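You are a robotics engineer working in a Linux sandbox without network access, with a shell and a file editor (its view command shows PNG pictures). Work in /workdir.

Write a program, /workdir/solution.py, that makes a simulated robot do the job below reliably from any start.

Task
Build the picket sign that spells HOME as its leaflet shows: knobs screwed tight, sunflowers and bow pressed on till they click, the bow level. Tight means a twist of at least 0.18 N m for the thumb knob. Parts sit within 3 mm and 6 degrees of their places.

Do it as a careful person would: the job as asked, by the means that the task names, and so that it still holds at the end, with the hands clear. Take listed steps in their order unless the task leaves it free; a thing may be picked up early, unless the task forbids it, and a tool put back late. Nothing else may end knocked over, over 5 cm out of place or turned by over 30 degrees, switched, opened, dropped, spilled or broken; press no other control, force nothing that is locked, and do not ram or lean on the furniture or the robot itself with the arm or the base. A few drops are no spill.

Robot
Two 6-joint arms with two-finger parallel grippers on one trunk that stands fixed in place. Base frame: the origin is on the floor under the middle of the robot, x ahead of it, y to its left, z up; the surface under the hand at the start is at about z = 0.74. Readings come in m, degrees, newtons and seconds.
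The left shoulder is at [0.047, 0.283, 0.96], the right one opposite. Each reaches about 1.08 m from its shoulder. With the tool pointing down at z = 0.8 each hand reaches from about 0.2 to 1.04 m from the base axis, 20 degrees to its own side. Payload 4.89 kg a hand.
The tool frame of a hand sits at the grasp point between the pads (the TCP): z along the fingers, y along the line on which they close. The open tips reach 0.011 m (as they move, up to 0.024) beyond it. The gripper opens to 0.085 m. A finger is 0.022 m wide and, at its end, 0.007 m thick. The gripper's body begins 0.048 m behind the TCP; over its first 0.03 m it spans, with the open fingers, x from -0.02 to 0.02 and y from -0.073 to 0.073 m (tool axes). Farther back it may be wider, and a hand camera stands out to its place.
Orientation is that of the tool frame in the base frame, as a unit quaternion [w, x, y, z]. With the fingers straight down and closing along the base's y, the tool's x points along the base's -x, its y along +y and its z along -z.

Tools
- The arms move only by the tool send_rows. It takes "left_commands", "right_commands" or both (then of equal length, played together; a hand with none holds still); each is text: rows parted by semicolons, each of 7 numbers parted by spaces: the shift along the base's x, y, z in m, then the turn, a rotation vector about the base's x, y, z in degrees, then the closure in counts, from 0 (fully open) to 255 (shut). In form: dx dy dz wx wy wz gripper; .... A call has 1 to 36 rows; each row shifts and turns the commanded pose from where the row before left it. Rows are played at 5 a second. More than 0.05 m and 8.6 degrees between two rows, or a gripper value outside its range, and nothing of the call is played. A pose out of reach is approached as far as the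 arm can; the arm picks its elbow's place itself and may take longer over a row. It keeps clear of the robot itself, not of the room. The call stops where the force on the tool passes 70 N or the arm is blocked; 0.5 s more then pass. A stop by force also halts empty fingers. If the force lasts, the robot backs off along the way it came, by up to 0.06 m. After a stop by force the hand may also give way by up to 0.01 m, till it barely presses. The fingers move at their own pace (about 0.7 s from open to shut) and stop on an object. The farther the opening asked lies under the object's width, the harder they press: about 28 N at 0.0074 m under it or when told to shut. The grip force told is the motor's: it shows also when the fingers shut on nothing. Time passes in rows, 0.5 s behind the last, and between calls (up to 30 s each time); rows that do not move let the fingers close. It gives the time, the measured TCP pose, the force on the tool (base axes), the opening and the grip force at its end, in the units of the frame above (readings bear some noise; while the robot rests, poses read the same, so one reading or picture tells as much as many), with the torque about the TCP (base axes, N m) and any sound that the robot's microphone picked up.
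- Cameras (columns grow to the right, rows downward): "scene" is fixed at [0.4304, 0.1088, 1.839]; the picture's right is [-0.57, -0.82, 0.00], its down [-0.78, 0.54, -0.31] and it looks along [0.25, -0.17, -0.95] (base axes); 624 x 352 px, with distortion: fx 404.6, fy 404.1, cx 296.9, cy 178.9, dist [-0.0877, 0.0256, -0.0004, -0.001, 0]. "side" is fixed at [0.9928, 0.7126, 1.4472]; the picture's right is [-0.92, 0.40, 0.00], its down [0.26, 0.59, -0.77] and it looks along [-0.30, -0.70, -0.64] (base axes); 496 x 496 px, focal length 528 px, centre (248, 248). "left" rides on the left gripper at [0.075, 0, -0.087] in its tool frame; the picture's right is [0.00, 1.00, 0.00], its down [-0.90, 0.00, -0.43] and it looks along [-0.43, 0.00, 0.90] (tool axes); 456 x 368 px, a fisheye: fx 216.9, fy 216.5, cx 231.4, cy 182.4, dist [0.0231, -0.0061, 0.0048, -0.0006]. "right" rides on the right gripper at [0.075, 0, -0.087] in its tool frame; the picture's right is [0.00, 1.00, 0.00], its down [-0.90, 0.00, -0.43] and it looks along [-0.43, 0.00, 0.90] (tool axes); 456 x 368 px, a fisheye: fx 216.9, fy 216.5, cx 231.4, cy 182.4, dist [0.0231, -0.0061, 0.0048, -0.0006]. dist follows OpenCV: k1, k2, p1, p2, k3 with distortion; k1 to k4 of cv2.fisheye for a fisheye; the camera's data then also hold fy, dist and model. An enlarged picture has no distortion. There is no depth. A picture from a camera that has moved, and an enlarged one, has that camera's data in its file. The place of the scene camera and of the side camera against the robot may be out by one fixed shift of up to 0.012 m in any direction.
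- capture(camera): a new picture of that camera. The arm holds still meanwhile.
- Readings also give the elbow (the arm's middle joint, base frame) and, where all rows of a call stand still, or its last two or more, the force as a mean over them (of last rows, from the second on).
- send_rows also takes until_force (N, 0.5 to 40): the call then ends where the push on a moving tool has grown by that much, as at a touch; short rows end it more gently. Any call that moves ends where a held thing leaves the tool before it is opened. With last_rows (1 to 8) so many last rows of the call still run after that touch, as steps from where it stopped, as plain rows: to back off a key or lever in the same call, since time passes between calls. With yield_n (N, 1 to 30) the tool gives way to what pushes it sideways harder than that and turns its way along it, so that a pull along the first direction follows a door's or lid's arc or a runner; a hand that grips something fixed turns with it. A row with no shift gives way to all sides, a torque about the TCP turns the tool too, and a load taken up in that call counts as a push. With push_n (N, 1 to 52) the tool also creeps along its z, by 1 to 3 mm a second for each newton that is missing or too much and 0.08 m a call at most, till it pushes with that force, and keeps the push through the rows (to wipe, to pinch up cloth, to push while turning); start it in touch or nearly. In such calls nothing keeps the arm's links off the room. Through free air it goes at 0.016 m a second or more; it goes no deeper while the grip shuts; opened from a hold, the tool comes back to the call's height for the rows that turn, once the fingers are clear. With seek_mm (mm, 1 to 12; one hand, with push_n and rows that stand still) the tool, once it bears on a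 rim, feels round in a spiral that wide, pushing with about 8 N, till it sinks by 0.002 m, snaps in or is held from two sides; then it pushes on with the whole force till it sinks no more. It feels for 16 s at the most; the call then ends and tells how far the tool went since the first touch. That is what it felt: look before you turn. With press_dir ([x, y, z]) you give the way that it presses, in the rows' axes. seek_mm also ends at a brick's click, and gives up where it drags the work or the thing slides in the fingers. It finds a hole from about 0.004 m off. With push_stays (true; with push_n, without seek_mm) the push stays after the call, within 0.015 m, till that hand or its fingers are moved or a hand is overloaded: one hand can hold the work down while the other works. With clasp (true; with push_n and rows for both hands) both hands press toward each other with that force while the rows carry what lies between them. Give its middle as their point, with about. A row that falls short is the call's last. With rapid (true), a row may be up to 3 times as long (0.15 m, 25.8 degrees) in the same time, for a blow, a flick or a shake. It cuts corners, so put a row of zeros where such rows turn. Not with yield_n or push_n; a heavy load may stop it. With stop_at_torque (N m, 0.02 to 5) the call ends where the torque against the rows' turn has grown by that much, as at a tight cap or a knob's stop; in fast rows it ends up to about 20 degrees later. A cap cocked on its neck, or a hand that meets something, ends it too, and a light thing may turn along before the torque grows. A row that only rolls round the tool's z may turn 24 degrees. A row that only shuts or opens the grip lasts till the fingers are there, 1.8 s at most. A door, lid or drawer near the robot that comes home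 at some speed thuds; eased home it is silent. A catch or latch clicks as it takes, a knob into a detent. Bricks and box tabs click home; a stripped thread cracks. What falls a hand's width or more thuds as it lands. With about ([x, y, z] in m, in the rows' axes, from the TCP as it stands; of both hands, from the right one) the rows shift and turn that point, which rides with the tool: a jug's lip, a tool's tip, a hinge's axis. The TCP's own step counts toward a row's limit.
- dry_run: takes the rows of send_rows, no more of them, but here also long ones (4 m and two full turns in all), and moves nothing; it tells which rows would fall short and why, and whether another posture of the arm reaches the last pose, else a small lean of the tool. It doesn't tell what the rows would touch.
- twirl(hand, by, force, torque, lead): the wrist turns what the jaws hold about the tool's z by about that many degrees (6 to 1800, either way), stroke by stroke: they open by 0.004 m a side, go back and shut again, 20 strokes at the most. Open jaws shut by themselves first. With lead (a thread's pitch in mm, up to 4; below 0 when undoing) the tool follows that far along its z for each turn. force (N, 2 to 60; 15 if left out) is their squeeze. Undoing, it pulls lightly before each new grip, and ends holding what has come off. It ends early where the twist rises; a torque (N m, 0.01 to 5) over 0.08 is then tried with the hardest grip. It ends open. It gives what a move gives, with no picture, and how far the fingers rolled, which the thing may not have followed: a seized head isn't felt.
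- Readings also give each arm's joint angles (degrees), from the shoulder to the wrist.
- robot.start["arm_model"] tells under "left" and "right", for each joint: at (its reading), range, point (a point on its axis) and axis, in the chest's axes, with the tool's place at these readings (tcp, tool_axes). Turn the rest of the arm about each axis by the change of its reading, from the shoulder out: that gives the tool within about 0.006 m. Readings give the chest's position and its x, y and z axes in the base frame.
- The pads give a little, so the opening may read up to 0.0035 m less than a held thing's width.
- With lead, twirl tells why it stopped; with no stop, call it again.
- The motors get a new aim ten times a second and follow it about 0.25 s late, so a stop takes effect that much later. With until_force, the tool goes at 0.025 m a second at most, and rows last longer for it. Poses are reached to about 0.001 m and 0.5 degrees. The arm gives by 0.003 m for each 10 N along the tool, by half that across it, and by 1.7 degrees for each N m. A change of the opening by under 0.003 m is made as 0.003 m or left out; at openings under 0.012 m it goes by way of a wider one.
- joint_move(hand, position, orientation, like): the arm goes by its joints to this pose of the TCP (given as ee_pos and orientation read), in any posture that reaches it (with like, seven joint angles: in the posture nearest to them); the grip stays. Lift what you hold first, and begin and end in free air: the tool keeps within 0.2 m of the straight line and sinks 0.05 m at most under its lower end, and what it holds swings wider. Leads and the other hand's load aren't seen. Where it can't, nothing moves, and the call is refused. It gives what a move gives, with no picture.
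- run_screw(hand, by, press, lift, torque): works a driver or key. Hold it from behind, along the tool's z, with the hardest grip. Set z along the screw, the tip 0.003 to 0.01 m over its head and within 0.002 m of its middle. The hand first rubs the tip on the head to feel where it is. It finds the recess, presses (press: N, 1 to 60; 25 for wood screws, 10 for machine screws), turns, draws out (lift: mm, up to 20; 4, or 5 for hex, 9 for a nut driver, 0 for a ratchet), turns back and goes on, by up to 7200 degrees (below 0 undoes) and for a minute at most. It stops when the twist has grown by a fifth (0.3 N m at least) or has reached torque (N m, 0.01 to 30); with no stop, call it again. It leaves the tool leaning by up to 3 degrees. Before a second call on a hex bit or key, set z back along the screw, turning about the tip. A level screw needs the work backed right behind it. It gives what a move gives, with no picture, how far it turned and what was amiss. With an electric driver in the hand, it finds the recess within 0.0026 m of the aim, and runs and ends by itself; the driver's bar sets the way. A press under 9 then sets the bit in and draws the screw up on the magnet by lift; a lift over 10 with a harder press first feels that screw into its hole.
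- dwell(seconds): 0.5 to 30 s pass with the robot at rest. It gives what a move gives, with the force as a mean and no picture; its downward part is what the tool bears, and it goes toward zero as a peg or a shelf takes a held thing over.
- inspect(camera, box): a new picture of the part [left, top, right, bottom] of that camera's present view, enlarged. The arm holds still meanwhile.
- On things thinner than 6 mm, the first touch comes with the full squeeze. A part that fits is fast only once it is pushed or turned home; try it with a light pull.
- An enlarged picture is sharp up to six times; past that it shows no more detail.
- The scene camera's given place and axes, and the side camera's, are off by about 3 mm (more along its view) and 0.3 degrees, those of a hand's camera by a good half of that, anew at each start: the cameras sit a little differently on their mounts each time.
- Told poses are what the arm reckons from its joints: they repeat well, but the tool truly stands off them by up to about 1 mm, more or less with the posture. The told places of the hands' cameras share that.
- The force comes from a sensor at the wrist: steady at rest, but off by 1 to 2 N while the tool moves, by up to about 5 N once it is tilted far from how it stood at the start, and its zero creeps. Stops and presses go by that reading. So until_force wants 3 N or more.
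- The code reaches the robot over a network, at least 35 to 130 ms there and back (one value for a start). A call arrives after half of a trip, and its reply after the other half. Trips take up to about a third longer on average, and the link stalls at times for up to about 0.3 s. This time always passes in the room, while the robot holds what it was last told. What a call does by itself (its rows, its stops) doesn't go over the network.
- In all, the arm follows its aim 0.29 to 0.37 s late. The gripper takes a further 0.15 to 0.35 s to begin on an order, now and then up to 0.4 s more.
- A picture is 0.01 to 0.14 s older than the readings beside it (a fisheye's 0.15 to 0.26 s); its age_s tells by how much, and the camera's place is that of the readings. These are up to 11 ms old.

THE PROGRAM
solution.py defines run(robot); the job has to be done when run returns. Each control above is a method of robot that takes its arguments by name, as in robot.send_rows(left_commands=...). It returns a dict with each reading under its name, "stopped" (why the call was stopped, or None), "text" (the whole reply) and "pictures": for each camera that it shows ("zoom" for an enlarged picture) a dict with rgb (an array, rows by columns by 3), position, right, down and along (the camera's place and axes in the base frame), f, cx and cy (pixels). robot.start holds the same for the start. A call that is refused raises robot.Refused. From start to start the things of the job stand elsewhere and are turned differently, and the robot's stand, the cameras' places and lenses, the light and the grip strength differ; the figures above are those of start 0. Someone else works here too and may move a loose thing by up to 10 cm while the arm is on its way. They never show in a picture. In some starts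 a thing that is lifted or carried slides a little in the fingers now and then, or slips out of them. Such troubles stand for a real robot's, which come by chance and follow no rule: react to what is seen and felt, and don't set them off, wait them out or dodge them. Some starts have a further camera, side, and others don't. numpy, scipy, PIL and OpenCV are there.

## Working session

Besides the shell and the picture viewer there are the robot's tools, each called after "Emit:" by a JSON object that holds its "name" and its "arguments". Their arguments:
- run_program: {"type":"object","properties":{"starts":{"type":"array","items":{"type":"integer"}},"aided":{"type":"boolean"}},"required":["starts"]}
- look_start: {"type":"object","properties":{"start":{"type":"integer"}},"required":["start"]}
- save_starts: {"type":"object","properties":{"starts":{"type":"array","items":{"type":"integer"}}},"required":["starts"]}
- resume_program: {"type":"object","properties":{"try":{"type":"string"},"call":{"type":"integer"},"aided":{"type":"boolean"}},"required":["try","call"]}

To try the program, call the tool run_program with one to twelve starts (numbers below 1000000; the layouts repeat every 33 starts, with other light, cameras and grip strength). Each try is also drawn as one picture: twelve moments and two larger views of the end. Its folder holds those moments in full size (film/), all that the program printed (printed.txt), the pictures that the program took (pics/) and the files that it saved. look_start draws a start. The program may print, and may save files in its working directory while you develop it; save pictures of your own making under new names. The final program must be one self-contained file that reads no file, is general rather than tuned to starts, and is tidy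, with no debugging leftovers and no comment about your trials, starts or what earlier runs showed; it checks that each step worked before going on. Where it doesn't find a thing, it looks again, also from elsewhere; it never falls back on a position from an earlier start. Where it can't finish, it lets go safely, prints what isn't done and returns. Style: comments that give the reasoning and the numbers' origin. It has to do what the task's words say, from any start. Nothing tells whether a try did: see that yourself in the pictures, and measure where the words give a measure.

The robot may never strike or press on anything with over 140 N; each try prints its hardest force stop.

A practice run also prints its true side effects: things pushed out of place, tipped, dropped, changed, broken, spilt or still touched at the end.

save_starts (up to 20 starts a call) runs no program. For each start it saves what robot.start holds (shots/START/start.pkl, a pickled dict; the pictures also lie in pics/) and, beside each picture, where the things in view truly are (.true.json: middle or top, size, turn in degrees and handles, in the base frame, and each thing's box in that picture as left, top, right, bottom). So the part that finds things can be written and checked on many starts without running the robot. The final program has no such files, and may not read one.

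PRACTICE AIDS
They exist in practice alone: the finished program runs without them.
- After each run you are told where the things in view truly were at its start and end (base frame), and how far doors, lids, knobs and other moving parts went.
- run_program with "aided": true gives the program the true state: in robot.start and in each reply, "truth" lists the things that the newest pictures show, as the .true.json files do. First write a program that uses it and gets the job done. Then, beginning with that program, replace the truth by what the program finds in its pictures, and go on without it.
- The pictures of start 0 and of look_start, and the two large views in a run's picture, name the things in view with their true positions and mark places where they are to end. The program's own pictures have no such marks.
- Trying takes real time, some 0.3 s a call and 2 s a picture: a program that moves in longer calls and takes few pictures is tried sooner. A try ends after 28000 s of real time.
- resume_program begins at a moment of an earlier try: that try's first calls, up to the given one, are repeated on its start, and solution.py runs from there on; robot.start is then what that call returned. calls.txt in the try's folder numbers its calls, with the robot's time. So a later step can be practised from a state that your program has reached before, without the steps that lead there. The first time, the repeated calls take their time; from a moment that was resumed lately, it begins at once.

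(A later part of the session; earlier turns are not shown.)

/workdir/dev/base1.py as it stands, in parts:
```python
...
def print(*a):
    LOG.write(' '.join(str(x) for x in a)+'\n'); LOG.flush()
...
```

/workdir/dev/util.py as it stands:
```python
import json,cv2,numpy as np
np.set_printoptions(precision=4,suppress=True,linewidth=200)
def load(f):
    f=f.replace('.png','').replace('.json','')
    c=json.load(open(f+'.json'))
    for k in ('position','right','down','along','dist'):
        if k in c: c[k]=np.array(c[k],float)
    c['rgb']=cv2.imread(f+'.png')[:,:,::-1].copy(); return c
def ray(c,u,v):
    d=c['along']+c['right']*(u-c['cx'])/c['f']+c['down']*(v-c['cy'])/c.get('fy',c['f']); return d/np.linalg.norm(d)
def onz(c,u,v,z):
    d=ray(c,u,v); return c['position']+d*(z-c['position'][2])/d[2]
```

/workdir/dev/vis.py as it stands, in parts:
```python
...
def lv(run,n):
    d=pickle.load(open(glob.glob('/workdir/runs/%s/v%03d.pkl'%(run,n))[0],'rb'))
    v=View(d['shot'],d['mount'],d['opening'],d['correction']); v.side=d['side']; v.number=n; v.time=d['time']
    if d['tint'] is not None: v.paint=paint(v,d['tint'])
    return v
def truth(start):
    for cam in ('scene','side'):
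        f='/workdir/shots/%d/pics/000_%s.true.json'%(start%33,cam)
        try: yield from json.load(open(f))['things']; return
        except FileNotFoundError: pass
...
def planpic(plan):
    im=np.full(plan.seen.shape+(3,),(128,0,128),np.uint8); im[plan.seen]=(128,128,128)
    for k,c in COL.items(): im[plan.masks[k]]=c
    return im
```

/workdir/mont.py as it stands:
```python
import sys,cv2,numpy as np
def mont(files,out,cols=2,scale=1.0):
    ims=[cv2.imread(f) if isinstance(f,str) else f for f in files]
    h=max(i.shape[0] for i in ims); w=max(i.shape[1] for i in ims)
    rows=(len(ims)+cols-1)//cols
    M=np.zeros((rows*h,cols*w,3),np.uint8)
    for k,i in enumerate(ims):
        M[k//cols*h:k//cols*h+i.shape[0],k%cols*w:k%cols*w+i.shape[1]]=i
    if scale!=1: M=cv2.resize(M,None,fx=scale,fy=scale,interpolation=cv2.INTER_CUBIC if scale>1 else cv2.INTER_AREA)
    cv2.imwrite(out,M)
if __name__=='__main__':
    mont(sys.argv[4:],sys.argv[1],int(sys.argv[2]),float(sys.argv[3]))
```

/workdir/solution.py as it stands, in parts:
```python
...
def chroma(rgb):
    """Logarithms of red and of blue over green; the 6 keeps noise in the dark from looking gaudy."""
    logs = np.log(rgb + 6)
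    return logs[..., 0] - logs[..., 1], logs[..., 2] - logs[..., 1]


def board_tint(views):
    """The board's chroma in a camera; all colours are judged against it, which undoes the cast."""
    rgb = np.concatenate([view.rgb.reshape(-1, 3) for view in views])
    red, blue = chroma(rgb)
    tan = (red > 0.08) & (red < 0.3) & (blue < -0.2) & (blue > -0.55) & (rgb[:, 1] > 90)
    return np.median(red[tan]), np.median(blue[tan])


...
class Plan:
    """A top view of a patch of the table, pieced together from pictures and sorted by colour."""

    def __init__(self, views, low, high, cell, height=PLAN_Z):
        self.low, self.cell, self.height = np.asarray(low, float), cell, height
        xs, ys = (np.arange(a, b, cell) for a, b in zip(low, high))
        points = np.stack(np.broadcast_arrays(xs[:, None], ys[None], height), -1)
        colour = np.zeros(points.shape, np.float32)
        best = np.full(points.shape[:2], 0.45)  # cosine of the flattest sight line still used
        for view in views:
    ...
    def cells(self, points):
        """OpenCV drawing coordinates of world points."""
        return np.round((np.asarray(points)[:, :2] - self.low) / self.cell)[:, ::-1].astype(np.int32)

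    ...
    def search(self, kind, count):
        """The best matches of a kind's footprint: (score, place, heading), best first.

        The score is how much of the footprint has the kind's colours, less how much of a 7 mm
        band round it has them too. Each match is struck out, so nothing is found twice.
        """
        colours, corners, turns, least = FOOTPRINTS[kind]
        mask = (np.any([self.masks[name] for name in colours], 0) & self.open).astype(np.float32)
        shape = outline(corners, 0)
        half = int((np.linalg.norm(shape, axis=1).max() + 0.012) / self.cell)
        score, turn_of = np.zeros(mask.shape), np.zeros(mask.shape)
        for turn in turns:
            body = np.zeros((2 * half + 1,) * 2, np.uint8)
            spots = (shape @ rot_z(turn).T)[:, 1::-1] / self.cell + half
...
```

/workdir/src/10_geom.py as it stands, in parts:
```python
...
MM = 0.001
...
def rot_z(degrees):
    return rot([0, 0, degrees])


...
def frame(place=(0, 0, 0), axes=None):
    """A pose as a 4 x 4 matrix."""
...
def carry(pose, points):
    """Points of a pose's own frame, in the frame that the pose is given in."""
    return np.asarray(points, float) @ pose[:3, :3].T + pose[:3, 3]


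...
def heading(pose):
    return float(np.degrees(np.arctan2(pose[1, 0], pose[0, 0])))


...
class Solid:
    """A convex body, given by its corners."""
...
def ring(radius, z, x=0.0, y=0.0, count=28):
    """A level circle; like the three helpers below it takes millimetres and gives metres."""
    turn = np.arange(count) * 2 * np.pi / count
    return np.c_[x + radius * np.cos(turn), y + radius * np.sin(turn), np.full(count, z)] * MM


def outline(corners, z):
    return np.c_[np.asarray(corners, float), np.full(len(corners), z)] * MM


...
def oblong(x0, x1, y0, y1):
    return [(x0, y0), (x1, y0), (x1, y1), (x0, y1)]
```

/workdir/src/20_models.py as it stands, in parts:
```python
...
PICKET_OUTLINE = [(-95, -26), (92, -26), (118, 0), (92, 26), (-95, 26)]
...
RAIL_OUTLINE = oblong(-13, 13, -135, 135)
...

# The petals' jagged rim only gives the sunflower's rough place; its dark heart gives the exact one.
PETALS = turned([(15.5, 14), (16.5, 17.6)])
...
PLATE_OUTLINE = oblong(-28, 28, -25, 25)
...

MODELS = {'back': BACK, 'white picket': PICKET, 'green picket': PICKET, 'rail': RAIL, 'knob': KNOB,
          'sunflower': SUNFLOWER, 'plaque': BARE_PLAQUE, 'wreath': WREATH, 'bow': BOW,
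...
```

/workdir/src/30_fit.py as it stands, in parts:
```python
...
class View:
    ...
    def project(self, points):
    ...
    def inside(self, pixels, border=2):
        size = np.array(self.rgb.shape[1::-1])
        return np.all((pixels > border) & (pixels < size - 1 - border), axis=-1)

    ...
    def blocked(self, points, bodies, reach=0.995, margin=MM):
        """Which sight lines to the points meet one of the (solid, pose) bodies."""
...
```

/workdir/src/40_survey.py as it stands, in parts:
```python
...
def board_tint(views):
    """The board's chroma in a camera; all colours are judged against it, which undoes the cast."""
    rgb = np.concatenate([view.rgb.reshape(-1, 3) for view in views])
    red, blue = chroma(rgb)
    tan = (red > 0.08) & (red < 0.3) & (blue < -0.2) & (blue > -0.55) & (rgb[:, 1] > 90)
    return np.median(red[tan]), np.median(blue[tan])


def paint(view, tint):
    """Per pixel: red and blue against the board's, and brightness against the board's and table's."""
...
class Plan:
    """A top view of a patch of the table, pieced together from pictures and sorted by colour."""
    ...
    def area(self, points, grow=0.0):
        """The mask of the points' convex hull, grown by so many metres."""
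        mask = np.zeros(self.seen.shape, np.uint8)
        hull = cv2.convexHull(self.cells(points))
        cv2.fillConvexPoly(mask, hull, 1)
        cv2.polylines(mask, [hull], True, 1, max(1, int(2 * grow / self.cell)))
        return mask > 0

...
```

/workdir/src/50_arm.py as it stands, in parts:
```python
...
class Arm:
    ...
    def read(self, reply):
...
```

View /workdir/m.png

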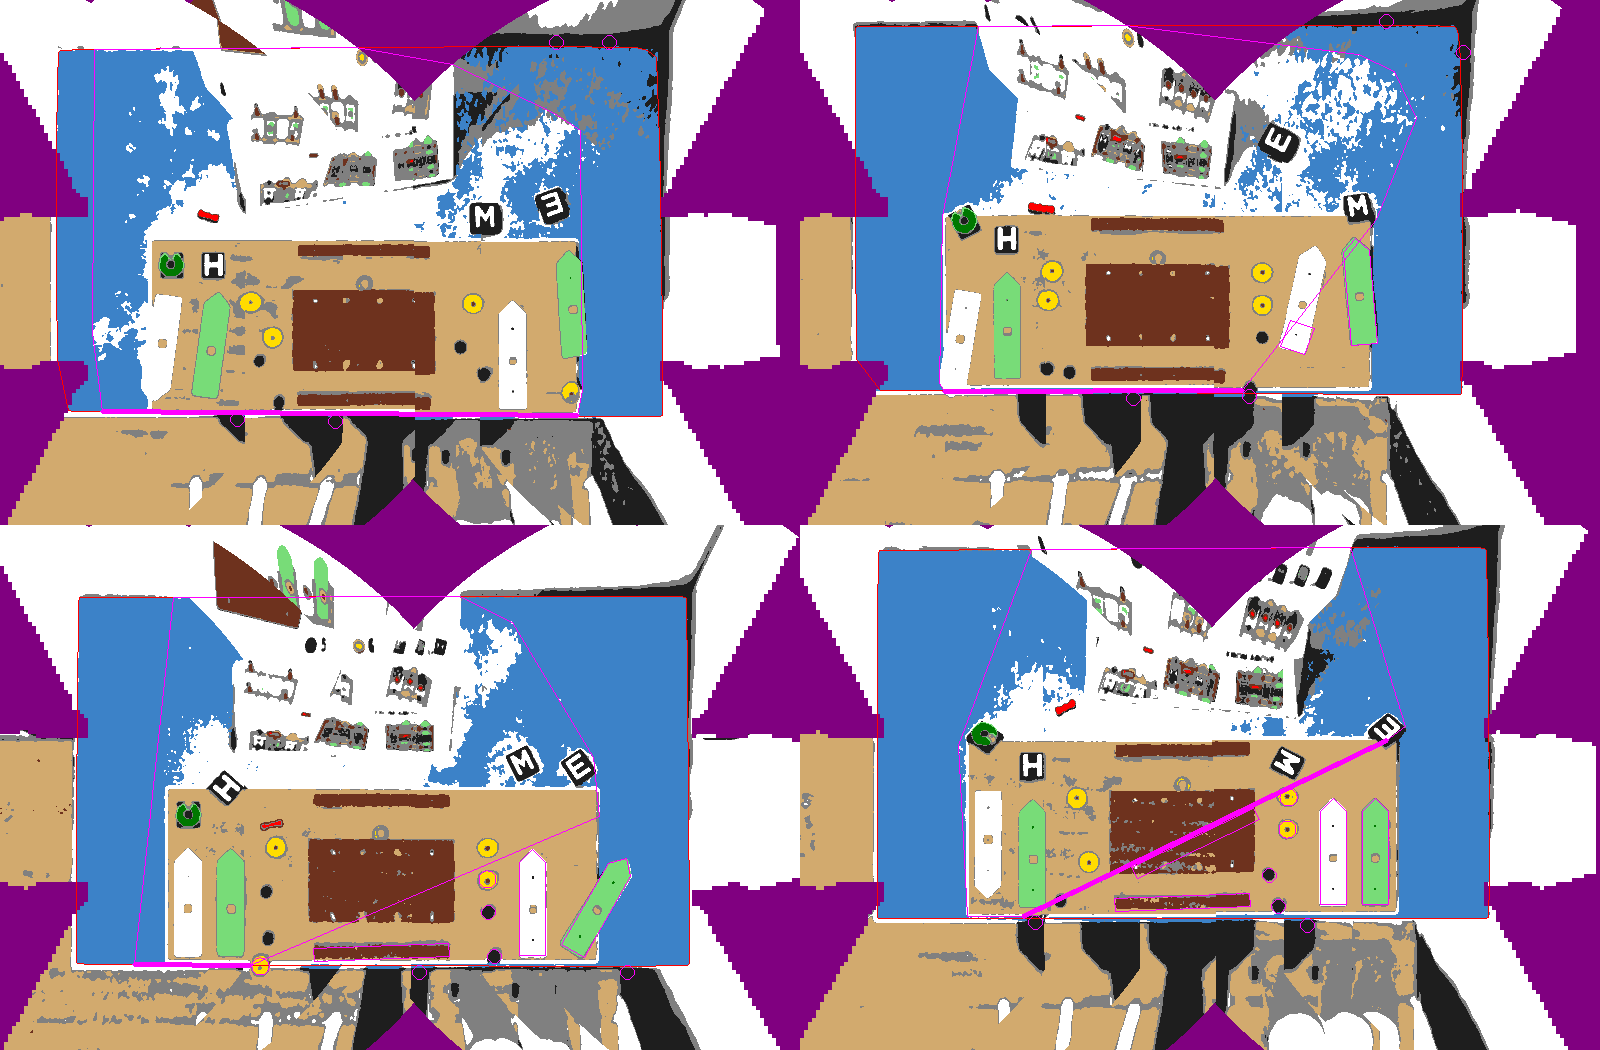

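```bash
cd /workdir && cat > dev/t6.py <<'EOF'
exec(open('/workdir/dev/vis.py').read())
def cm(a,lo,hi): return cv2.applyColorMap(np.clip((a-lo)/(hi-lo)*255,0,255).astype(np.uint8)[::-1,::-1],cv2.COLORMAP_TURBO)
rows=[]
for i,s in enumerate((1,4,5,6,7,11,14,18)):
    vs=[lv('007_start%d'%s,i) for i in range(6)]
    for side in ('left','right'):
        own=[v for v in vs if v.side==side]; t=board_tint(own)
        for v in own: v.paint=paint(v,t)
    tr=list(truth(s)); b=np.array(tr[0]['centre'])
    plan=Plan(vs,b[:2]+(-0.17,-0.5999),b[:2]+(0.4999,0.5999),0.003)
    c=plan.colour
    rows.append(np.hstack([cm(c[...,1]-c[...,0],0.2,0.8),cm(c[...,2],0.6,1.8)]))
    def med(mask): return np.percentile(np.c_[c[mask],(c[...,1]-c[...,0])[mask]],[5,50,95],axis=0).T.round(2).tolist()
    print(s)
    for t in tr:
        if 'white' in t['name']:
            m=plan.area(carry(frame(t['centre'],rot_z(t['yaw']+90)),outline(oblong(25,50,-15,15),0)))
            print('  white',med(m))
    print('  leaflet',med(plan.area(b+outline(oblong(290,350,-120,120),0))&(c[...,2]>1.0)))
    print('  table',med(plan.area(b+outline(oblong(185,215,-120,120),0))))
bar=cm(np.tile(np.linspace(0,1,rows[0].shape[1]//2)[::-1],(12,1)),0,1)
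cv2.imwrite('m.png',np.vstack([np.hstack(rows[i:i+2]) for i in range(0,8,2)]+[np.hstack([bar]*4)]))
EOF
python3 dev/t6.py
```

```text
1
  white [[-0.15, -0.14, -0.13], [0.16, 0.17, 0.19], [1.42, 1.63, 1.7], [0.29, 0.31, 0.33]]
  white [[-0.18, -0.17, -0.16], [0.23, 0.25, 0.28], [1.23, 1.49, 1.5], [0.4, 0.43, 0.45]]
  leaflet [[-0.15, -0.13, -0.1], [0.16, 0.18, 0.21], [1.09, 1.38, 1.48], [0.27, 0.32, 0.35]]
  table [[-0.25, -0.24, -0.24], [0.3, 0.31, 0.32], [1.16, 1.29, 1.34], [0.54, 0.55, 0.56]]
4
  white [[-0.18, -0.14, -0.13], [0.18, 0.19, 0.2], [1.5, 1.64, 1.7], [0.31, 0.33, 0.37]]
  white [[-0.19, -0.17, -0.16], [0.2, 0.22, 0.23], [1.39, 1.6, 1.65], [0.36, 0.39, 0.42]]
  leaflet [[-0.14, -0.13, -0.1], [0.15, 0.19, 0.2], [1.03, 1.37, 1.45], [0.26, 0.32, 0.34]]
  table [[-0.25, -0.24, -0.24], [0.3, 0.32, 0.32], [1.28, 1.38, 1.52], [0.55, 0.56, 0.57]]
5
  white [[-0.14, -0.14, -0.13], [0.18, 0.19, 0.2], [1.52, 1.58, 1.65], [0.31, 0.33, 0.35]]
  white [[-0.2, -0.19, -0.17], [0.22, 0.24, 0.25], [1.37, 1.6, 1.63], [0.4, 0.43, 0.45]]
  leaflet [[-0.15, -0.13, -0.11], [0.17, 0.2, 0.21], [1.06, 1.36, 1.45], [0.29, 0.33, 0.35]]
  table [[-0.24, -0.23, -0.22], [0.31, 0.32, 0.34], [1.25, 1.34, 1.42], [0.53, 0.54, 0.58]]
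6
  white [[-0.14, -0.13, -0.12], [0.15, 0.16, 0.18], [1.63, 1.68, 1.77], [0.28, 0.29, 0.31]]
  white [[-0.21, -0.2, -0.2], [0.21, 0.26, 0.29], [1.56, 1.62, 1.64], [0.41, 0.47, 0.49]]
  leaflet [[-0.15, -0.13, -0.1], [0.14, 0.19, 0.21], [1.1, 1.41, 1.71], [0.25, 0.32, 0.33]]
  table [[-0.25, -0.24, -0.23], [0.3, 0.31, 0.33], [1.22, 1.42, 1.48], [0.54, 0.55, 0.57]]
7
  white [[-0.14, -0.13, -0.12], [0.16, 0.17, 0.19], [1.65, 1.75, 1.83], [0.29, 0.3, 0.32]]
  white [[-0.18, -0.18, -0.17], [0.26, 0.27, 0.27], [1.34, 1.39, 1.39], [0.44, 0.45, 0.45]]
  leaflet [[-0.15, -0.13, -0.11], [0.16, 0.19, 0.21], [1.06, 1.36, 1.58], [0.28, 0.32, 0.35]]
  table [[-0.26, -0.25, -0.23], [0.31, 0.32, 0.33], [1.04, 1.27, 1.35], [0.55, 0.56, 0.58]]
11
  white [[-0.13, -0.12, -0.11], [0.15, 0.16, 0.17], [1.3, 1.37, 1.44], [0.27, 0.28, 0.3]]
  white [[-0.15, -0.14, -0.13], [0.19, 0.21, 0.22], [1.49, 1.66, 1.71], [0.33, 0.35, 0.37]]
  leaflet [[-0.15, -0.12, -0.09], [0.12, 0.18, 0.19], [1.05, 1.51, 1.7], [0.22, 0.3, 0.32]]
  table [[-0.26, -0.25, -0.24], [0.3, 0.31, 0.32], [1.27, 1.38, 1.44], [0.55, 0.56, 0.57]]
14
  white [[-0.14, -0.13, -0.13], [0.19, 0.2, 0.21], [1.36, 1.62, 1.74], [0.32, 0.33, 0.35]]
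  white [[-0.15, -0.15, -0.14], [0.22, 0.22, 0.22], [1.47, 1.79, 1.79], [0.37, 0.37, 0.37]]
  leaflet [[-0.15, -0.14, -0.13], [0.2, 0.22, 0.23], [1.11, 1.33, 1.45], [0.33, 0.36, 0.37]]
  table [[-0.28, -0.27, -0.26], [0.34, 0.35, 0.36], [1.09, 1.18, 1.23], [0.61, 0.62, 0.64]]
18
  white [[-0.14, -0.13, -0.11], [0.14, 0.15, 0.17], [1.61, 1.7, 1.78], [0.26, 0.28, 0.31]]
  white [[-0.17, -0.17, -0.17], [0.26, 0.27, 0.27], [1.32, 1.36, 1.37], [0.43, 0.44, 0.44]]
  leaflet [[-0.15, -0.13, -0.1], [0.15, 0.18, 0.2], [1.16, 1.49, 1.63], [0.25, 0.31, 0.34]]
  table [[-0.26, -0.25, -0.2], [0.25, 0.3, 0.31], [1.18, 1.36, 1.5], [0.45, 0.55, 0.56]]
```

View /workdir/m.png

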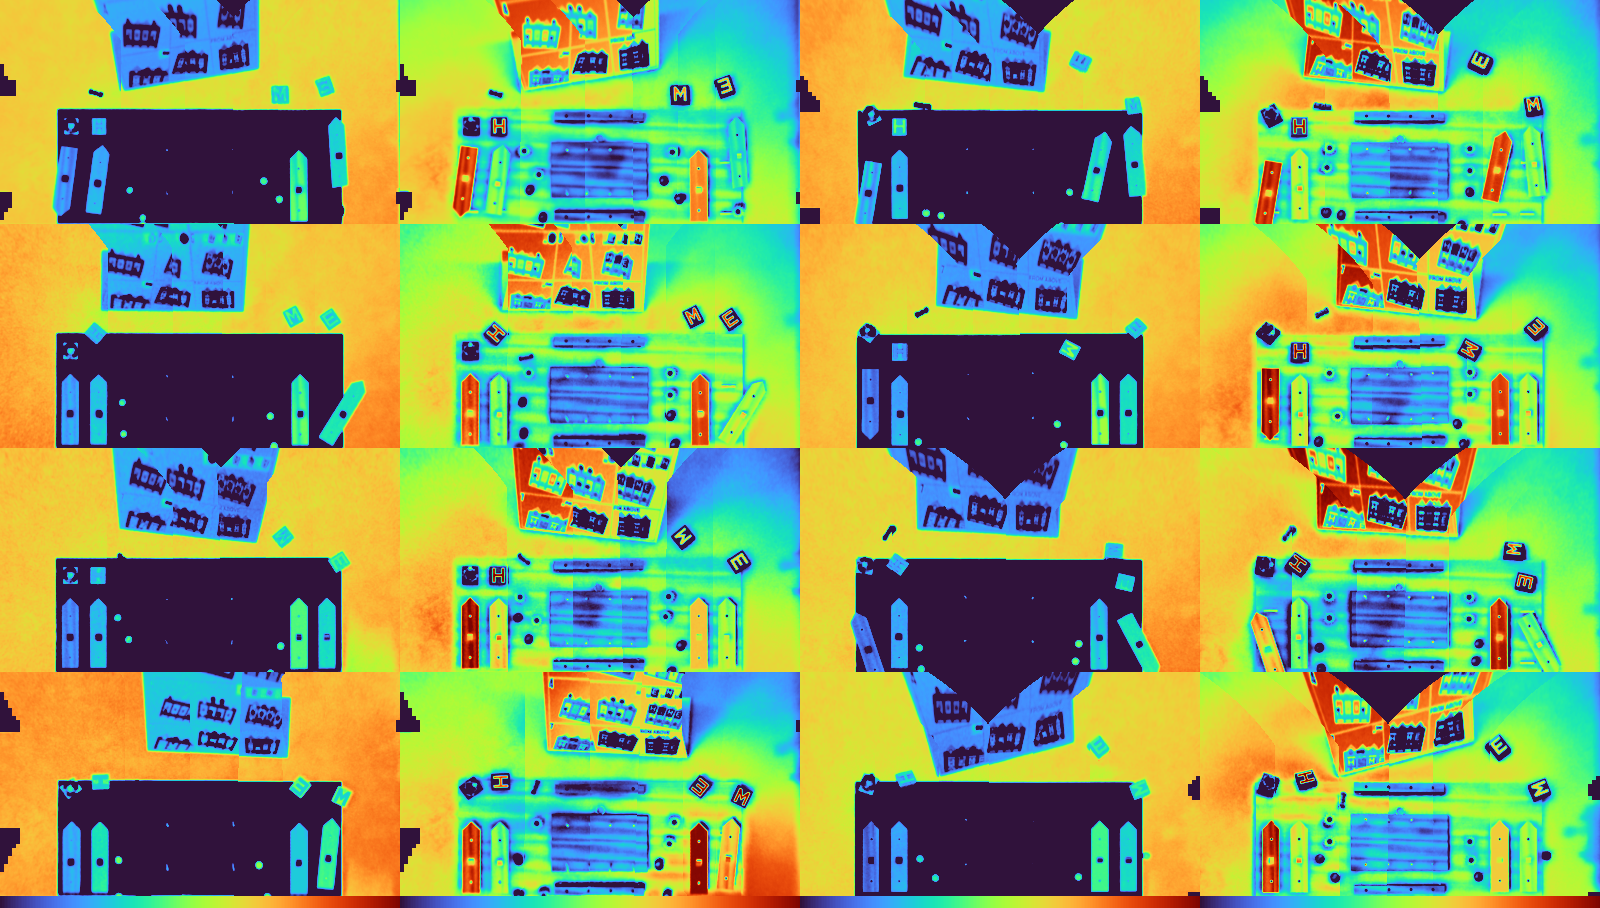

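```bash
cd /workdir && cat > src/40_survey.py <<'EOF'


# ---------------------------------------------------------------- finding things by colour

TABLE_Z = 0.74  # the told height of the surface
BOARD_Z = TABLE_Z + 0.009  # the kit lies on a 9 mm board
PLAN_Z = BOARD_Z + 0.014  # most parts have their top face within 3 mm of this height


def chroma(rgb):
    """Logarithms of red and of blue over green; the 6 keeps noise in the dark from looking gaudy."""
    logs = np.log(rgb + 6)
    return logs[..., 0] - logs[..., 1], logs[..., 2] - logs[..., 1]


def board_tint(view):
    """The board's chroma in a camera; all colours are judged against it, which undoes the cast."""
    rgb = cv2.GaussianBlur(view.rgb, (0, 0), 1)
    red, blue = chroma(rgb)
    tan = (red > 0.08) & (red < 0.3) & (blue < -0.2) & (blue > -0.55) & (rgb[..., 1] > 90)
    return np.median(red[tan]), np.median(blue[tan])


def paint(view, tint):
    """Per pixel: red and blue against the board's, and brightness against the board's."""
    rgb = cv2.GaussianBlur(view.rgb, (0, 0), 0.8)
    red, blue = chroma(rgb)
    red, blue, light = red - tint[0], blue - tint[1], rgb.mean(2)
    board = (np.hypot(red, blue) < 0.07) & (light > 50)
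    table = (np.hypot(red + 0.27, blue - 0.36) < 0.09) & (light > 60)
    levels = np.r_[light[board], light[table] / 1.2]
    return np.dstack([red, blue, light / (np.median(levels) if len(levels) > 500 else 140)])


def colour_classes(colour):
    """Masks by colour. Against the board (0, 0, 1) the table is about (-0.27, 0.36, 1.2), paper and
    white paint (-0.15, 0.2, 1.5), green paint (-0.29, 0.1, 1.1), the back and rails (0.1, 0.06,
    0.7), black parts (-0.16, 0.3, 0.2 to 0.8 with their sheen) and petals (0.2, -0.7, 0.9)."""
    red, blue, light = np.moveaxis(colour, -1, 0)
    bluish = (blue - red > 0.51) & (blue > 0.25)
    greenish = (red < -0.17) & (blue + 1.3 * red <= -0.1)
    grey = (blue > 0.1) & (red < -0.05) & ~bluish & ~greenish
    return {
        'table': bluish & (light > 0.5),
        'board': (np.hypot(red, blue) < 0.09) & (light > 0.6),
        'white': grey & (light > 0.95),
        'paper': grey & (light > 0.95) & (blue - red < 0.44),
        'green': greenish & (light > 0.5),
        'leaf': greenish & (blue < 0.1) & (red < -0.33),
        'brown': (red + blue > 0.085) & (red > 0.02) & (red < 0.3) & (light < 1.05),
        'black': (grey & (light < 0.85)) | ((light < 0.5) & (blue > 0.08) & (red < 0.05)),
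        'yellow': (blue < -0.3) & (red > 0.03),
        'red': (red > 0.12) & (blue > 0.12) & (red + blue > 0.36),
    }


class Plan:
    """A top view of a patch of the table, pieced together from pictures and sorted by colour."""

    def __init__(self, views, low, high, cell, height=PLAN_Z, hiding=()):
        self.low, self.cell, self.height = np.asarray(low, float), cell, height
        xs, ys = (np.arange(a, b, cell) for a, b in zip(low, high))
        points = np.stack(np.broadcast_arrays(xs[:, None], ys[None], height), -1)
        colour = np.zeros(points.shape, np.float32)
        best = np.full(points.shape[:2], 0.45)  # cosine of the flattest sight line still used
        for view in views:
            pixels = view.project(points)
            rays = view.eye - points
            steep = rays[..., 2] / np.linalg.norm(rays, axis=2)
            coarse = points[::3, ::3]
            hidden = view.blocked(coarse.reshape(-1, 3), view.gripper + list(hiding), margin=2 * MM)
            hidden = np.kron(hidden.reshape(coarse.shape[:2]), np.ones((3, 3), bool))
            use = view.inside(pixels) & ~hidden[:len(xs), :len(ys)] & (steep > best)
            if view.fisheye is not None:  # the lens's rim is dark
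                use &= np.linalg.norm(pixels - view.centre, axis=2) < 0.97 * view.focal[0]
            colour[use] = cv2.remap(view.paint, pixels.astype(np.float32), None,
                                    cv2.INTER_LINEAR)[use]
            best[use] = steep[use]
        self.seen = best > 0.45
        self.masks = {name: mask & self.seen for name, mask in colour_classes(colour).items()}
        self.open = self.seen.copy()

    def cells(self, points):
        """OpenCV drawing coordinates of world points."""
        return np.round((np.asarray(points)[:, :2] - self.low) / self.cell)[:, ::-1].astype(np.int32)

    def world(self, cells):
        return np.asarray(cells, float).reshape(-1, 2)[:, ::-1] * self.cell + self.low

    def area(self, points, grow=0.0):
        """The mask of the points' convex hull, grown (or shrunk) by so many metres."""
        mask = np.zeros(self.seen.shape, np.uint8)
        hull = cv2.convexHull(self.cells(points))
        cv2.fillConvexPoly(mask, hull, 1)
        cv2.polylines(mask, [hull], True, int(grow >= 0), max(1, int(2 * abs(grow) / self.cell)))
        return mask > 0

    def patches(self, mask, least):
        """Outlines of a mask's patches of at least that area, largest first. Threads under three
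        cells wide are dropped: they are blends along the edges between other colours."""
        mask = cv2.morphologyEx(mask.astype(np.uint8), cv2.MORPH_OPEN, np.ones((3, 3)))
        loops = cv2.findContours(mask, cv2.RETR_EXTERNAL, cv2.CHAIN_APPROX_SIMPLE)[0]
        return [self.world(loop) for loop in sorted(loops, key=cv2.contourArea, reverse=True)
                if cv2.contourArea(loop) * self.cell ** 2 > least]

    def search(self, kind, count):
        """The best matches of a kind's footprint: (score, place, heading), best first.

        The score is how much of the footprint has the kind's colours, less how much of a 7 mm
        band round it has them too. Each match is struck out, so nothing is found twice.
        """
        colours, corners, turns, least = FOOTPRINTS[kind]
        mask = (np.any([self.masks[name] for name in colours], 0) & self.open).astype(np.float32)
        shape = outline(corners, 0)
        half = int((np.linalg.norm(shape, axis=1).max() + 0.012) / self.cell)
        score, turn_of = np.zeros(mask.shape), np.zeros(mask.shape)
        for turn in turns:
            body = np.zeros((2 * half + 1,) * 2, np.uint8)
            spots = (shape @ rot_z(turn).T)[:, 1::-1] / self.cell + half
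            cv2.fillPoly(body, [np.round(spots * 8).astype(np.int32)], 1, shift=3)
            distance = cv2.distanceTransform(1 - body, cv2.DIST_L2, 3) * self.cell
            band = (distance > 0.002) & (distance < 0.009)
            response = cv2.filter2D(mask, -1, body / body.sum() - band / band.sum(),
                                    borderType=cv2.BORDER_CONSTANT)
            turn_of[response > score] = turn
            score = np.maximum(score, response)
        matches = []
        while len(matches) < count and score.max() > least:
            row, column = np.unravel_index(score.argmax(), score.shape)
            place = np.r_[self.world([column, row])[0], self.height]
            matches.append((score[row, column], place, turn_of[row, column]))
            footprint = carry(frame(place, rot_z(turn_of[row, column])), shape)
            self.open &= ~self.area(footprint, 0.004)
            score[self.area(footprint, 0.4 * np.ptp(shape, axis=0)[:2].min())] = 0
        return matches


def disc(radius):
    return ring(radius, 0)[:, :2] / MM


# kind: colour classes, footprint in mm, turns to try and the least score. The large kinds come
# first, since their holes and shadows could pass for small parts.
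FOOTPRINTS = {
    'back': (['brown'], oblong(-85, 85, -145, 145), range(-90, 90, 5), 0.45),
    'rail': (['brown'], RAIL_OUTLINE, range(-90, 90, 4), 0.45),
    'white picket': (['white'], PICKET_OUTLINE, range(0, 360, 5), 0.5),
    'green picket': (['green'], PICKET_OUTLINE, range(0, 360, 5), 0.5),
    'plaque': (['black', 'leaf', 'white', 'green'], PLATE_OUTLINE, range(0, 180, 10), 0.5),
    'sunflower': (['yellow'], disc(17), [0], 0.35),
    'bow': (['red'], oblong(-7, 7, -23, 23), range(0, 180, 10), 0.22),
    'knob': (['black'], disc(14), [0], 0.4),
}
KIT = {'back': 1, 'rail': 2, 'white picket': 2, 'green picket': 2, 'plaque': 4, 'sunflower': 4,
       'bow': 1, 'knob': 4}
REACHED = (0.2, -0.95), (1.35, 0.95)  # corners of the region that the two hands can look at


def hull_of(points):
    return cv2.convexHull(np.asarray(points, np.float32)[:, :2].copy())[:, 0].astype(float)


class Room:
    """The fixed things, from a plan at the table's height: table, board, leaflet and walls."""

    def __init__(self, views):
        self.plan = plan = Plan(views, *REACHED, 0.003, TABLE_Z)
        blue = plan.patches(plan.masks['table'], 0.003)
        self.table = hull_of(np.vstack(blue)) if blue else None
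        self.board, self.leaflet, self.foot = None, [], None
        if blue:
            top = plan.area(self.table, -0.004)
            wood = plan.patches((plan.masks['board'] | plan.masks['brown']) & top, 0.05)
            if wood:
                self.board = cv2.boxPoints(cv2.minAreaRect(wood[0].astype(np.float32))).astype(float)
                top &= ~plan.area(self.board)
            self.find_leaflet(plan.patches(plan.masks['paper'] & top, 0.015))

    def find_leaflet(self, sheets):
        """The leaflet is an A-frame; its foot is the long near side of the patch of paper."""
        for sheet in sheets[:1]:
            hull = cv2.approxPolyDP(hull_of(sheet).astype(np.float32), 0.008, True)[:, 0]
            sides = [(a, b) for a, b in zip(hull, np.roll(hull, -1, 0)) if abs(a[1] - b[1]) > 0.2]
            if sides:
                right, left = sorted(min(sides, key=lambda side: side[0][0] + side[1][0]),
                                     key=lambda corner: corner[1])
                across = left - right
                self.foot = frame(np.r_[(left + right) / 2, TABLE_Z],
                                  rot_z(np.degrees(np.arctan2(-across[0], across[1]))))
                half = max(210, np.linalg.norm(across) / 2 / MM)  # an A3 sheet, leaning back by 30 degrees
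                wedge = Solid(np.vstack([outline(oblong(0, 300, -half, half), 0),
                                         outline(oblong(130, 170, -half, half), 265)]))
                self.leaflet = [(wedge, self.foot)]

    def bound(self, sense):
        """How far an arm's links may go to one side: to the table's edge, unless floor shows
        beyond it, as a wall may stand right there."""
        edge = (self.table[:, 1] * sense).max()
        strip = self.plan.area([(x, (edge + y) * sense) for x in (0.4, 1.0) for y in (0.05, 0.15)])
        seen = np.count_nonzero(strip & self.plan.seen)
        floor = np.count_nonzero(strip & (self.plan.masks['board'] | self.plan.masks['brown']))
        return edge + (0.1 if floor > max(0.5 * seen, 200) else 0.0)
EOF
cat > dev/t5.py <<'EOF'
exec(open('/workdir/dev/vis.py').read())
ims=[]
for s in (1,4,5,6,7,11,14,18):
    vs=[lv('007_start%d'%s,i) for i in range(6)]
    for side in ('left','right'):
        own=[v for v in vs if v.side==side]; t=board_tint(own[0])
        for v in own: v.paint=paint(v,t)
    t0=time.time()
    room=Room(vs)
    plan=Plan(vs,room.table.min(0)-.02,room.table.max(0)+.02,0.002,hiding=room.leaflet)
    t1=time.time()
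    im=planpic(plan)
    cv2.polylines(im,[plan.cells(room.table)],True,(0,0,255),1)
    cv2.polylines(im,[plan.cells(room.board)],True,(0,0,255),1)
    plan.open&=plan.area(room.table,0.006)
    tr=list(truth(s)); by=np.array(tr[0]['centre'])
    print(s,'back',by,'bounds',room.bound(1)-by[1],-room.bound(-1)-by[1],'first',Room(vs[:1]).bound(1)-by[1],-Room(vs[3:4]).bound(-1)-by[1],'x',room.table[:,0].min()-by[0],'board',(room.board-by[:2]).min(0),(room.board-by[:2]).max(0),'leaflet',room.foot[:2,3]-by[:2],heading(room.foot),room.leaflet[0][0].corners[:,1].max())
    out=[]
    for kind,n in KIT.items():
        m=plan.search(kind,n)
        out.append('%s %s'%(kind[:7],' '.join('%.2f'%a[0] for a in m)))
        for sc,p,h in m:
            cv2.polylines(im,[plan.cells(carry(frame(p,rot_z(h)),outline(FOOTPRINTS[kind][1],0)))],True,(255,0,255),1)
    print('   ',' | '.join(out),'t %.1f %.1f'%(t1-t0,time.time()-t1))
    ims.append(cv2.resize(im[::-1,::-1],(650,390),interpolation=cv2.INTER_AREA))
cv2.imwrite('m.png',np.vstack([np.hstack(ims[i:i+2]) for i in range(0,8,2)]))
EOF
python3 dev/t5.py
```

```text
1 back [0.647 0.021 0.769] bounds 0.7369999923706054 -0.6139999947547913 first 0.43000000500679014 -0.6170000157356262 x -0.20099999022483828 board [-0.189 -0.425] [0.177 0.43 ] leaflet [0.276 0.025] 10.007975578308107 0.21
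    back 0.82 | rail 0.69 0.68 | white p 0.97 0.84 | green p 0.91 0.89 | plaque 0.92 0.90 0.79 0.64 | sunflow 0.95 0.90 0.88 0.60 | bow 0.55 | knob 0.82 0.77 0.76 0.73 t 0.6 2.4
4 back [0.7   0.035 0.769] bounds 0.7260000133514404 -0.6279999947547913 first 0.19999999940395355 -0.6310000157356263 x -0.20900000333786006 board [-0.1896 -0.4288] [0.1791 0.4298] leaflet [0.2665 0.0755] -6.159164428710938 0.21
    back 0.92 | rail 0.82 0.81 | white p 0.88 0.87 | green p 0.97 0.92 | plaque 0.85 0.79 0.79 0.75 | sunflow 0.91 0.91 0.91 0.90 | bow 0.80 | knob 0.83 0.73 0.68 0.68 t 0.5 2.5
5 back [ 0.6   -0.015  0.769] bounds 0.7279999756813049 -0.6320000147819519 first 0.4660000050067902 -0.6019999837875366 x -0.20499998927116392 board [-0.19  -0.428] [0.173 0.43 ] leaflet [0.248  0.0775] 0.0 0.21
    back 0.93 | rail 0.85 0.84 | white p 0.96 0.96 | green p 0.95 0.92 | plaque 0.87 0.83 0.79 0.69 | sunflow 0.93 0.87 0.86 0.85 | bow 0.36 | knob 0.80 0.80 0.75 0.72 t 0.6 2.5
6 back [ 0.7   -0.015  0.769] bounds 0.7279999756813049 -0.6320000147819519 first 0.4840000116825104 -0.5749999737739563 x -0.21199999451637264 board [-0.191 -0.431] [0.178 0.427] leaflet [ 0.25   -0.0185] -5.8347883224487305 0.21
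    back 0.84 | rail 0.81 0.67 | white p 0.97 0.96 | green p 0.97 0.91 | plaque 0.90 0.90 0.81 0.72 | sunflow 0.93 0.92 0.90 0.90 | bow 0.65 | knob 0.80 0.78 0.74 0.70 t 0.5 2.6
7 back [ 0.65  -0.015  0.769] bounds 0.7250000143051147 -0.625999972820282 first 0.4750000083446503 -0.5839999771118164 x -0.20700001120567324 board [-0.186 -0.425] [0.174 0.43 ] leaflet [0.2505 0.031 ] -5.381551265716553 0.21
    back 0.75 | rail 0.77 0.51 | white p 0.98 0.95 | green p 0.97 0.94 | plaque 0.88 0.84 0.82 0.70 | sunflow 0.94 0.93 0.85 0.65 | bow 0.45 | knob 0.77 0.69 0.69 0.66 t 0.6 2.7
11 back [ 0.75  -0.065  0.769] bounds 0.7269999766349793 -0.6269999718666077 first 0.50700000166893 -0.5519999837875367 x -0.21100002527236938 board [-0.187 -0.426] [0.176 0.429] leaflet [0.2645 0.0375] -3.704620599746704 0.21
    back 0.91 | rail 0.83 0.79 | white p 0.94 0.90 | green p 0.96 0.88 | plaque 0.88 0.85 0.84 0.75 | sunflow 0.92 0.92 0.90 0.90 | bow 0.76 | knob 0.88 0.86 0.82 0.79 t 0.6 2.7
14 back [0.55  0.035 0.769] bounds 0.7229999923706054 -0.6279999947547913 first 0.40700000166893 -0.6310000157356263 x -0.20900000929832463 board [-0.191 -0.424] [0.172 0.428] leaflet [0.2635 0.0065] -2.950776338577271 0.21
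    back 0.94 | rail 0.84 0.81 | white p 0.88 0.87 | green p 0.95 0.92 | plaque 0.84 0.79 0.78 0.67 | sunflow 0.93 0.89 0.87 0.81 | bow 0.48 | knob 0.96 0.86 0.79 0.77 t 0.6 2.7
18 back [ 0.75  -0.115  0.769] bounds 0.7289999985694885 -0.6279999709129334 first 0.5660000050067902 -0.5019999837875366 x -0.20499998331069946 board [-0.187 -0.43 ] [0.182 0.428] leaflet [ 0.2585 -0.0205] 14.743563652038576 0.21
    back 0.66 | rail 0.72 0.48 | white p 0.97 0.89 | green p 0.99 0.93 | plaque 0.85 0.84 0.80 0.66 | sunflow 0.93 0.90 0.86 0.77 | bow 0.29 | knob 0.74 0.74 0.73 0.71 t 0.6 2.7
```

View /workdir/m.png

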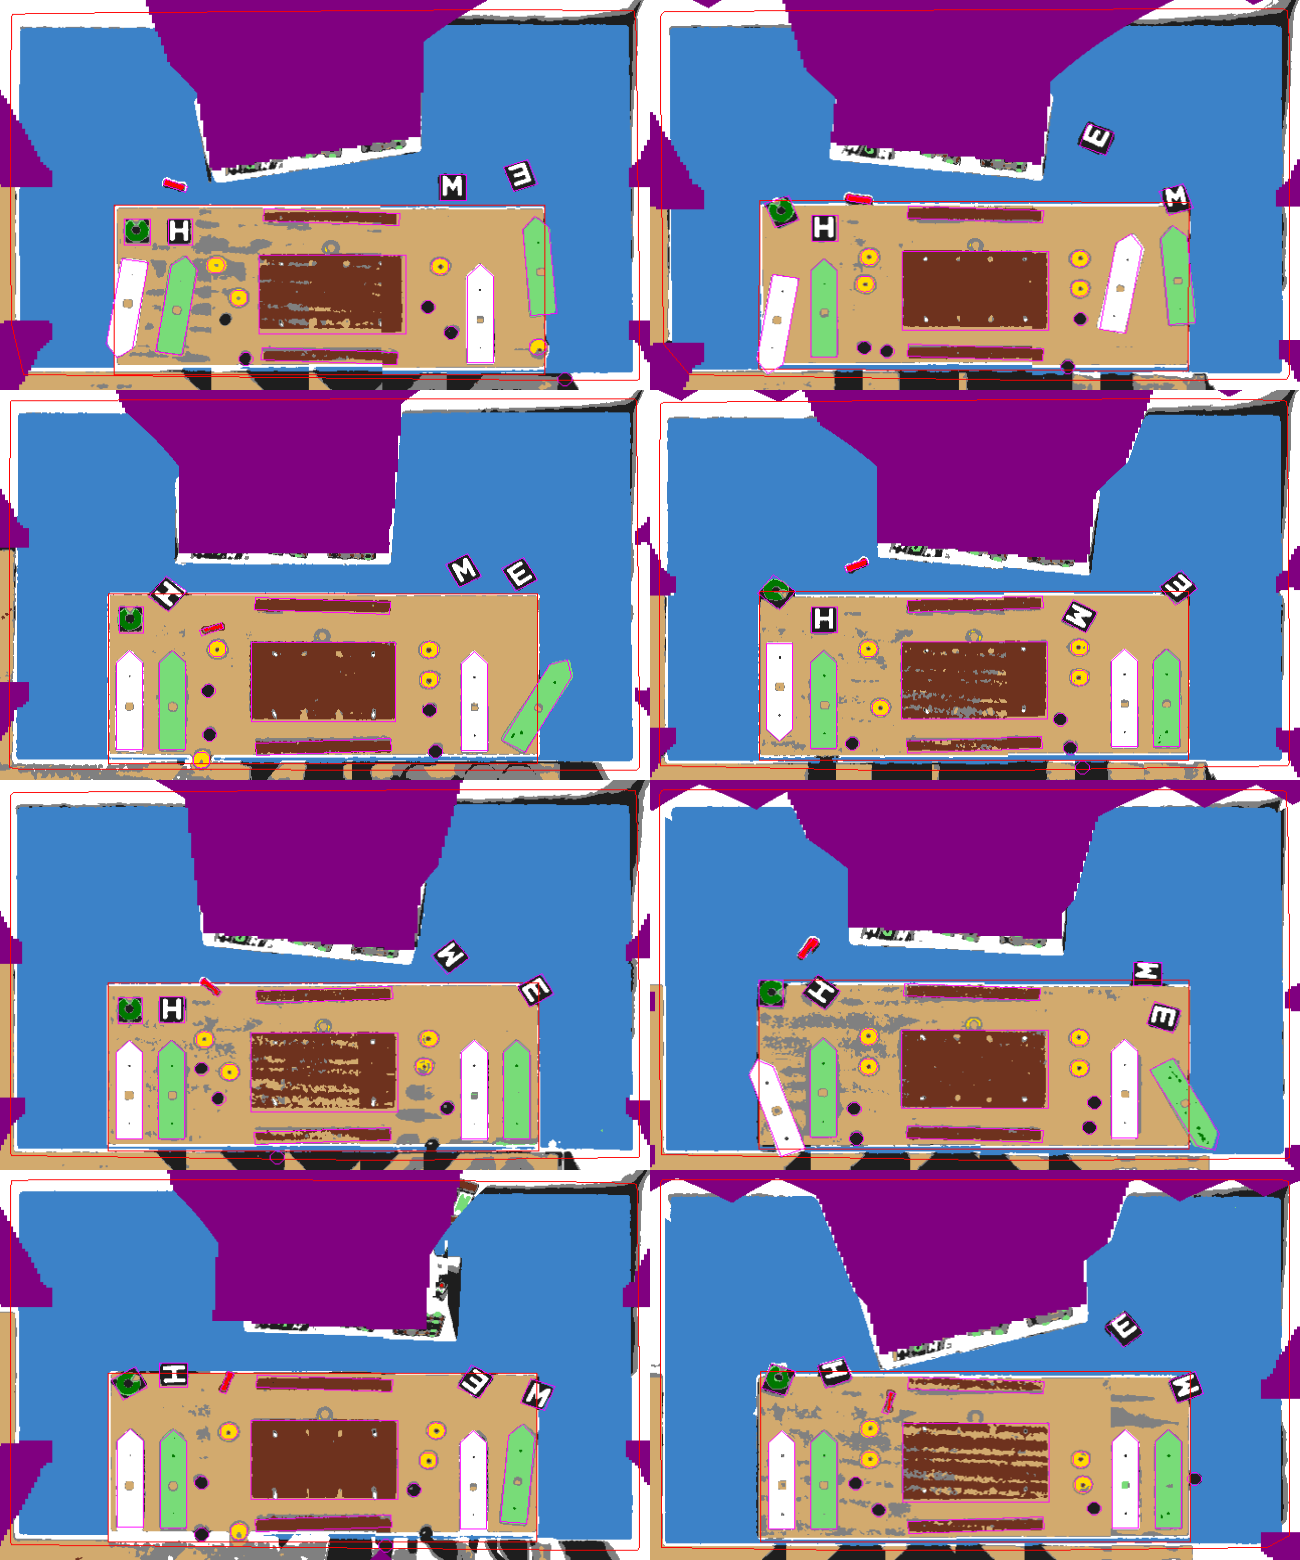

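```bash
cd /workdir && sed -i 's/        self.seen = best > 0.45/        self.colour = colour  #DEV\n        self.seen = best > 0.45/' src/40_survey.py && cat > dev/t6.py <<'EOF'
exec(open('/workdir/dev/vis.py').read())
def cm(a,lo,hi): return cv2.applyColorMap(np.clip((a-lo)/(hi-lo)*255,0,255).astype(np.uint8)[::-1,::-1],cv2.COLORMAP_TURBO)
rows=[];A=[];B=[]
for i,s in enumerate((1,4,5,6,7,11,14,18)):
    vs=[lv('007_start%d'%s,i) for i in range(6)]
    for side in ('left','right'):
        own=[v for v in vs if v.side==side]; t=board_tint(own[0]); print(np.array(t),end=' ')
        for v in own: v.paint=paint(v,t)
    tr=list(truth(s)); b=np.array(tr[0]['centre'])
    plan=Plan(vs,b[:2]+(-0.18,-0.2999),b[:2]+(0.1799,0.2999),0.002)
    c=plan.colour
    back=plan.area(b+outline(oblong(-90,65,-135,135),0))|plan.area(b+outline(oblong(143,158,-125,125),0))|plan.area(b+outline(oblong(-160,-146,-125,125),0))
    board=~(plan.area(b+outline(oblong(-102,100,-150,150),0))|plan.area(b+outline(oblong(133,168,-140,140),0))|plan.area(b+outline(oblong(-170,-136,-140,140),0)))&(np.hypot(c[...,0],c[...,1])<.15)&plan.area(b+outline(oblong(-175,165,-300,300),0))
    A.append(c[back]);B.append(c[board])
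    print(s,np.percentile(c[back],[5,50,95],axis=0).T.round(2).tolist(),np.percentile(c[board],[5,50,95],axis=0).T.round(2).tolist())
    rows.append(c)
A=np.vstack(A);B=np.vstack(B); A=A[np.hypot(A[:,0],A[:,1])<.25]
for X in (A,B): X[:,2]=np.log(X[:,2]+.01)
w=np.linalg.solve(np.cov(A.T)+np.cov(B.T),A.mean(0)-B.mean(0)); w/=w[0]; print(w,np.percentile(A@w,[1,5,50]),np.percentile(B@w,[50,95,99]))
ims=[cm(c[...,0]+w[1]*c[...,1]+w[2]*np.log(c[...,2]+.01),-.1,.3) for c in rows]
cv2.imwrite('m.png',np.vstack([np.hstack(ims[i:i+4]) for i in (0,4)]))
vs=[lv('007_start14',i) for i in range(6)]
for side in ('left','right'):
    own=[v for v in vs if v.side==side]; t=board_tint(own[0])
    for v in own: v.paint=paint(v,t)
r=Room(vs); print(r.plan.colour[(r.plan.cells([[.83,-.2]])[0][1]),r.plan.cells([[.83,-.25]])[0][0]:r.plan.cells([[.83,-.1]])[0][0]:4])
EOF
python3 dev/t6.py
```

```text
[ 0.2201 -0.3015] [ 0.187  -0.2888] 1 [[0.06, 0.08, 0.12], [-0.03, 0.02, 0.08], [0.64, 0.75, 0.89]] [[-0.03, -0.0, 0.02], [-0.1, -0.04, 0.03], [0.78, 1.11, 1.3]]
[ 0.2122 -0.276 ] [ 0.2157 -0.3085] 4 [[0.05, 0.09, 0.12], [0.0, 0.05, 0.1], [0.66, 0.8, 0.94]] [[-0.03, 0.0, 0.02], [-0.07, -0.03, 0.02], [0.88, 1.15, 1.31]]
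[ 0.2216 -0.2894] [ 0.2019 -0.276 ] 5 [[0.05, 0.09, 0.12], [-0.0, 0.05, 0.1], [0.67, 0.77, 0.87]] [[-0.04, -0.0, 0.03], [-0.06, -0.02, 0.03], [0.77, 1.1, 1.27]]
[ 0.1966 -0.2707] [ 0.2146 -0.2914] 6 [[0.05, 0.08, 0.11], [-0.03, 0.03, 0.09], [0.66, 0.8, 0.94]] [[-0.03, -0.0, 0.02], [-0.08, -0.04, 0.01], [0.8, 1.14, 1.35]]
[ 0.1758 -0.2611] [ 0.1895 -0.2688] 7 [[0.04, 0.07, 0.1], [-0.01, 0.04, 0.1], [0.66, 0.87, 1.02]] [[-0.08, -0.01, 0.02], [-0.08, -0.03, 0.02], [0.81, 1.17, 1.38]]
[ 0.2003 -0.2817] [ 0.1705 -0.2621] 11 [[0.04, 0.08, 0.11], [-0.01, 0.04, 0.1], [0.59, 0.74, 0.91]] [[-0.03, 0.0, 0.04], [-0.09, -0.04, 0.02], [0.71, 1.05, 1.3]]
[ 0.1754 -0.2396] [ 0.1483 -0.2222] 14 [[0.04, 0.08, 0.11], [0.03, 0.08, 0.13], [0.63, 0.8, 0.93]] [[-0.02, -0.0, 0.05], [-0.06, -0.0, 0.05], [0.76, 1.12, 1.41]]
[ 0.2182 -0.2789] [ 0.1823 -0.2566] 18 [[0.04, 0.07, 0.1], [-0.02, 0.03, 0.08], [0.73, 0.85, 0.95]] [[-0.04, -0.01, 0.02], [-0.09, -0.05, 0.0], [0.86, 1.15, 1.33]]
[1.     0.5682 0.0041] [0.0495 0.0718 0.1036] [-0.02    0.0089  0.0245]
[[-0.267   0.3506  1.0277]
 [-0.2684  0.3544  0.8364]
 [-0.1902  0.2664  0.5998]
 [-0.1294  0.2154  1.2603]
 [ 0.05    0.1038  0.4348]
 [-0.1238  0.1969  0.5666]
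 [-0.0013  0.1571  0.3609]
 [-0.1131  0.1904  0.5981]
 [ 0.0042  0.1175  0.3423]
 [-0.2147  0.1277  0.3664]
 [ 0.0085  0.1124  0.3417]
 [-0.1125  0.1851  0.3417]
 [ 0.0508  0.0972  0.35  ]]
```

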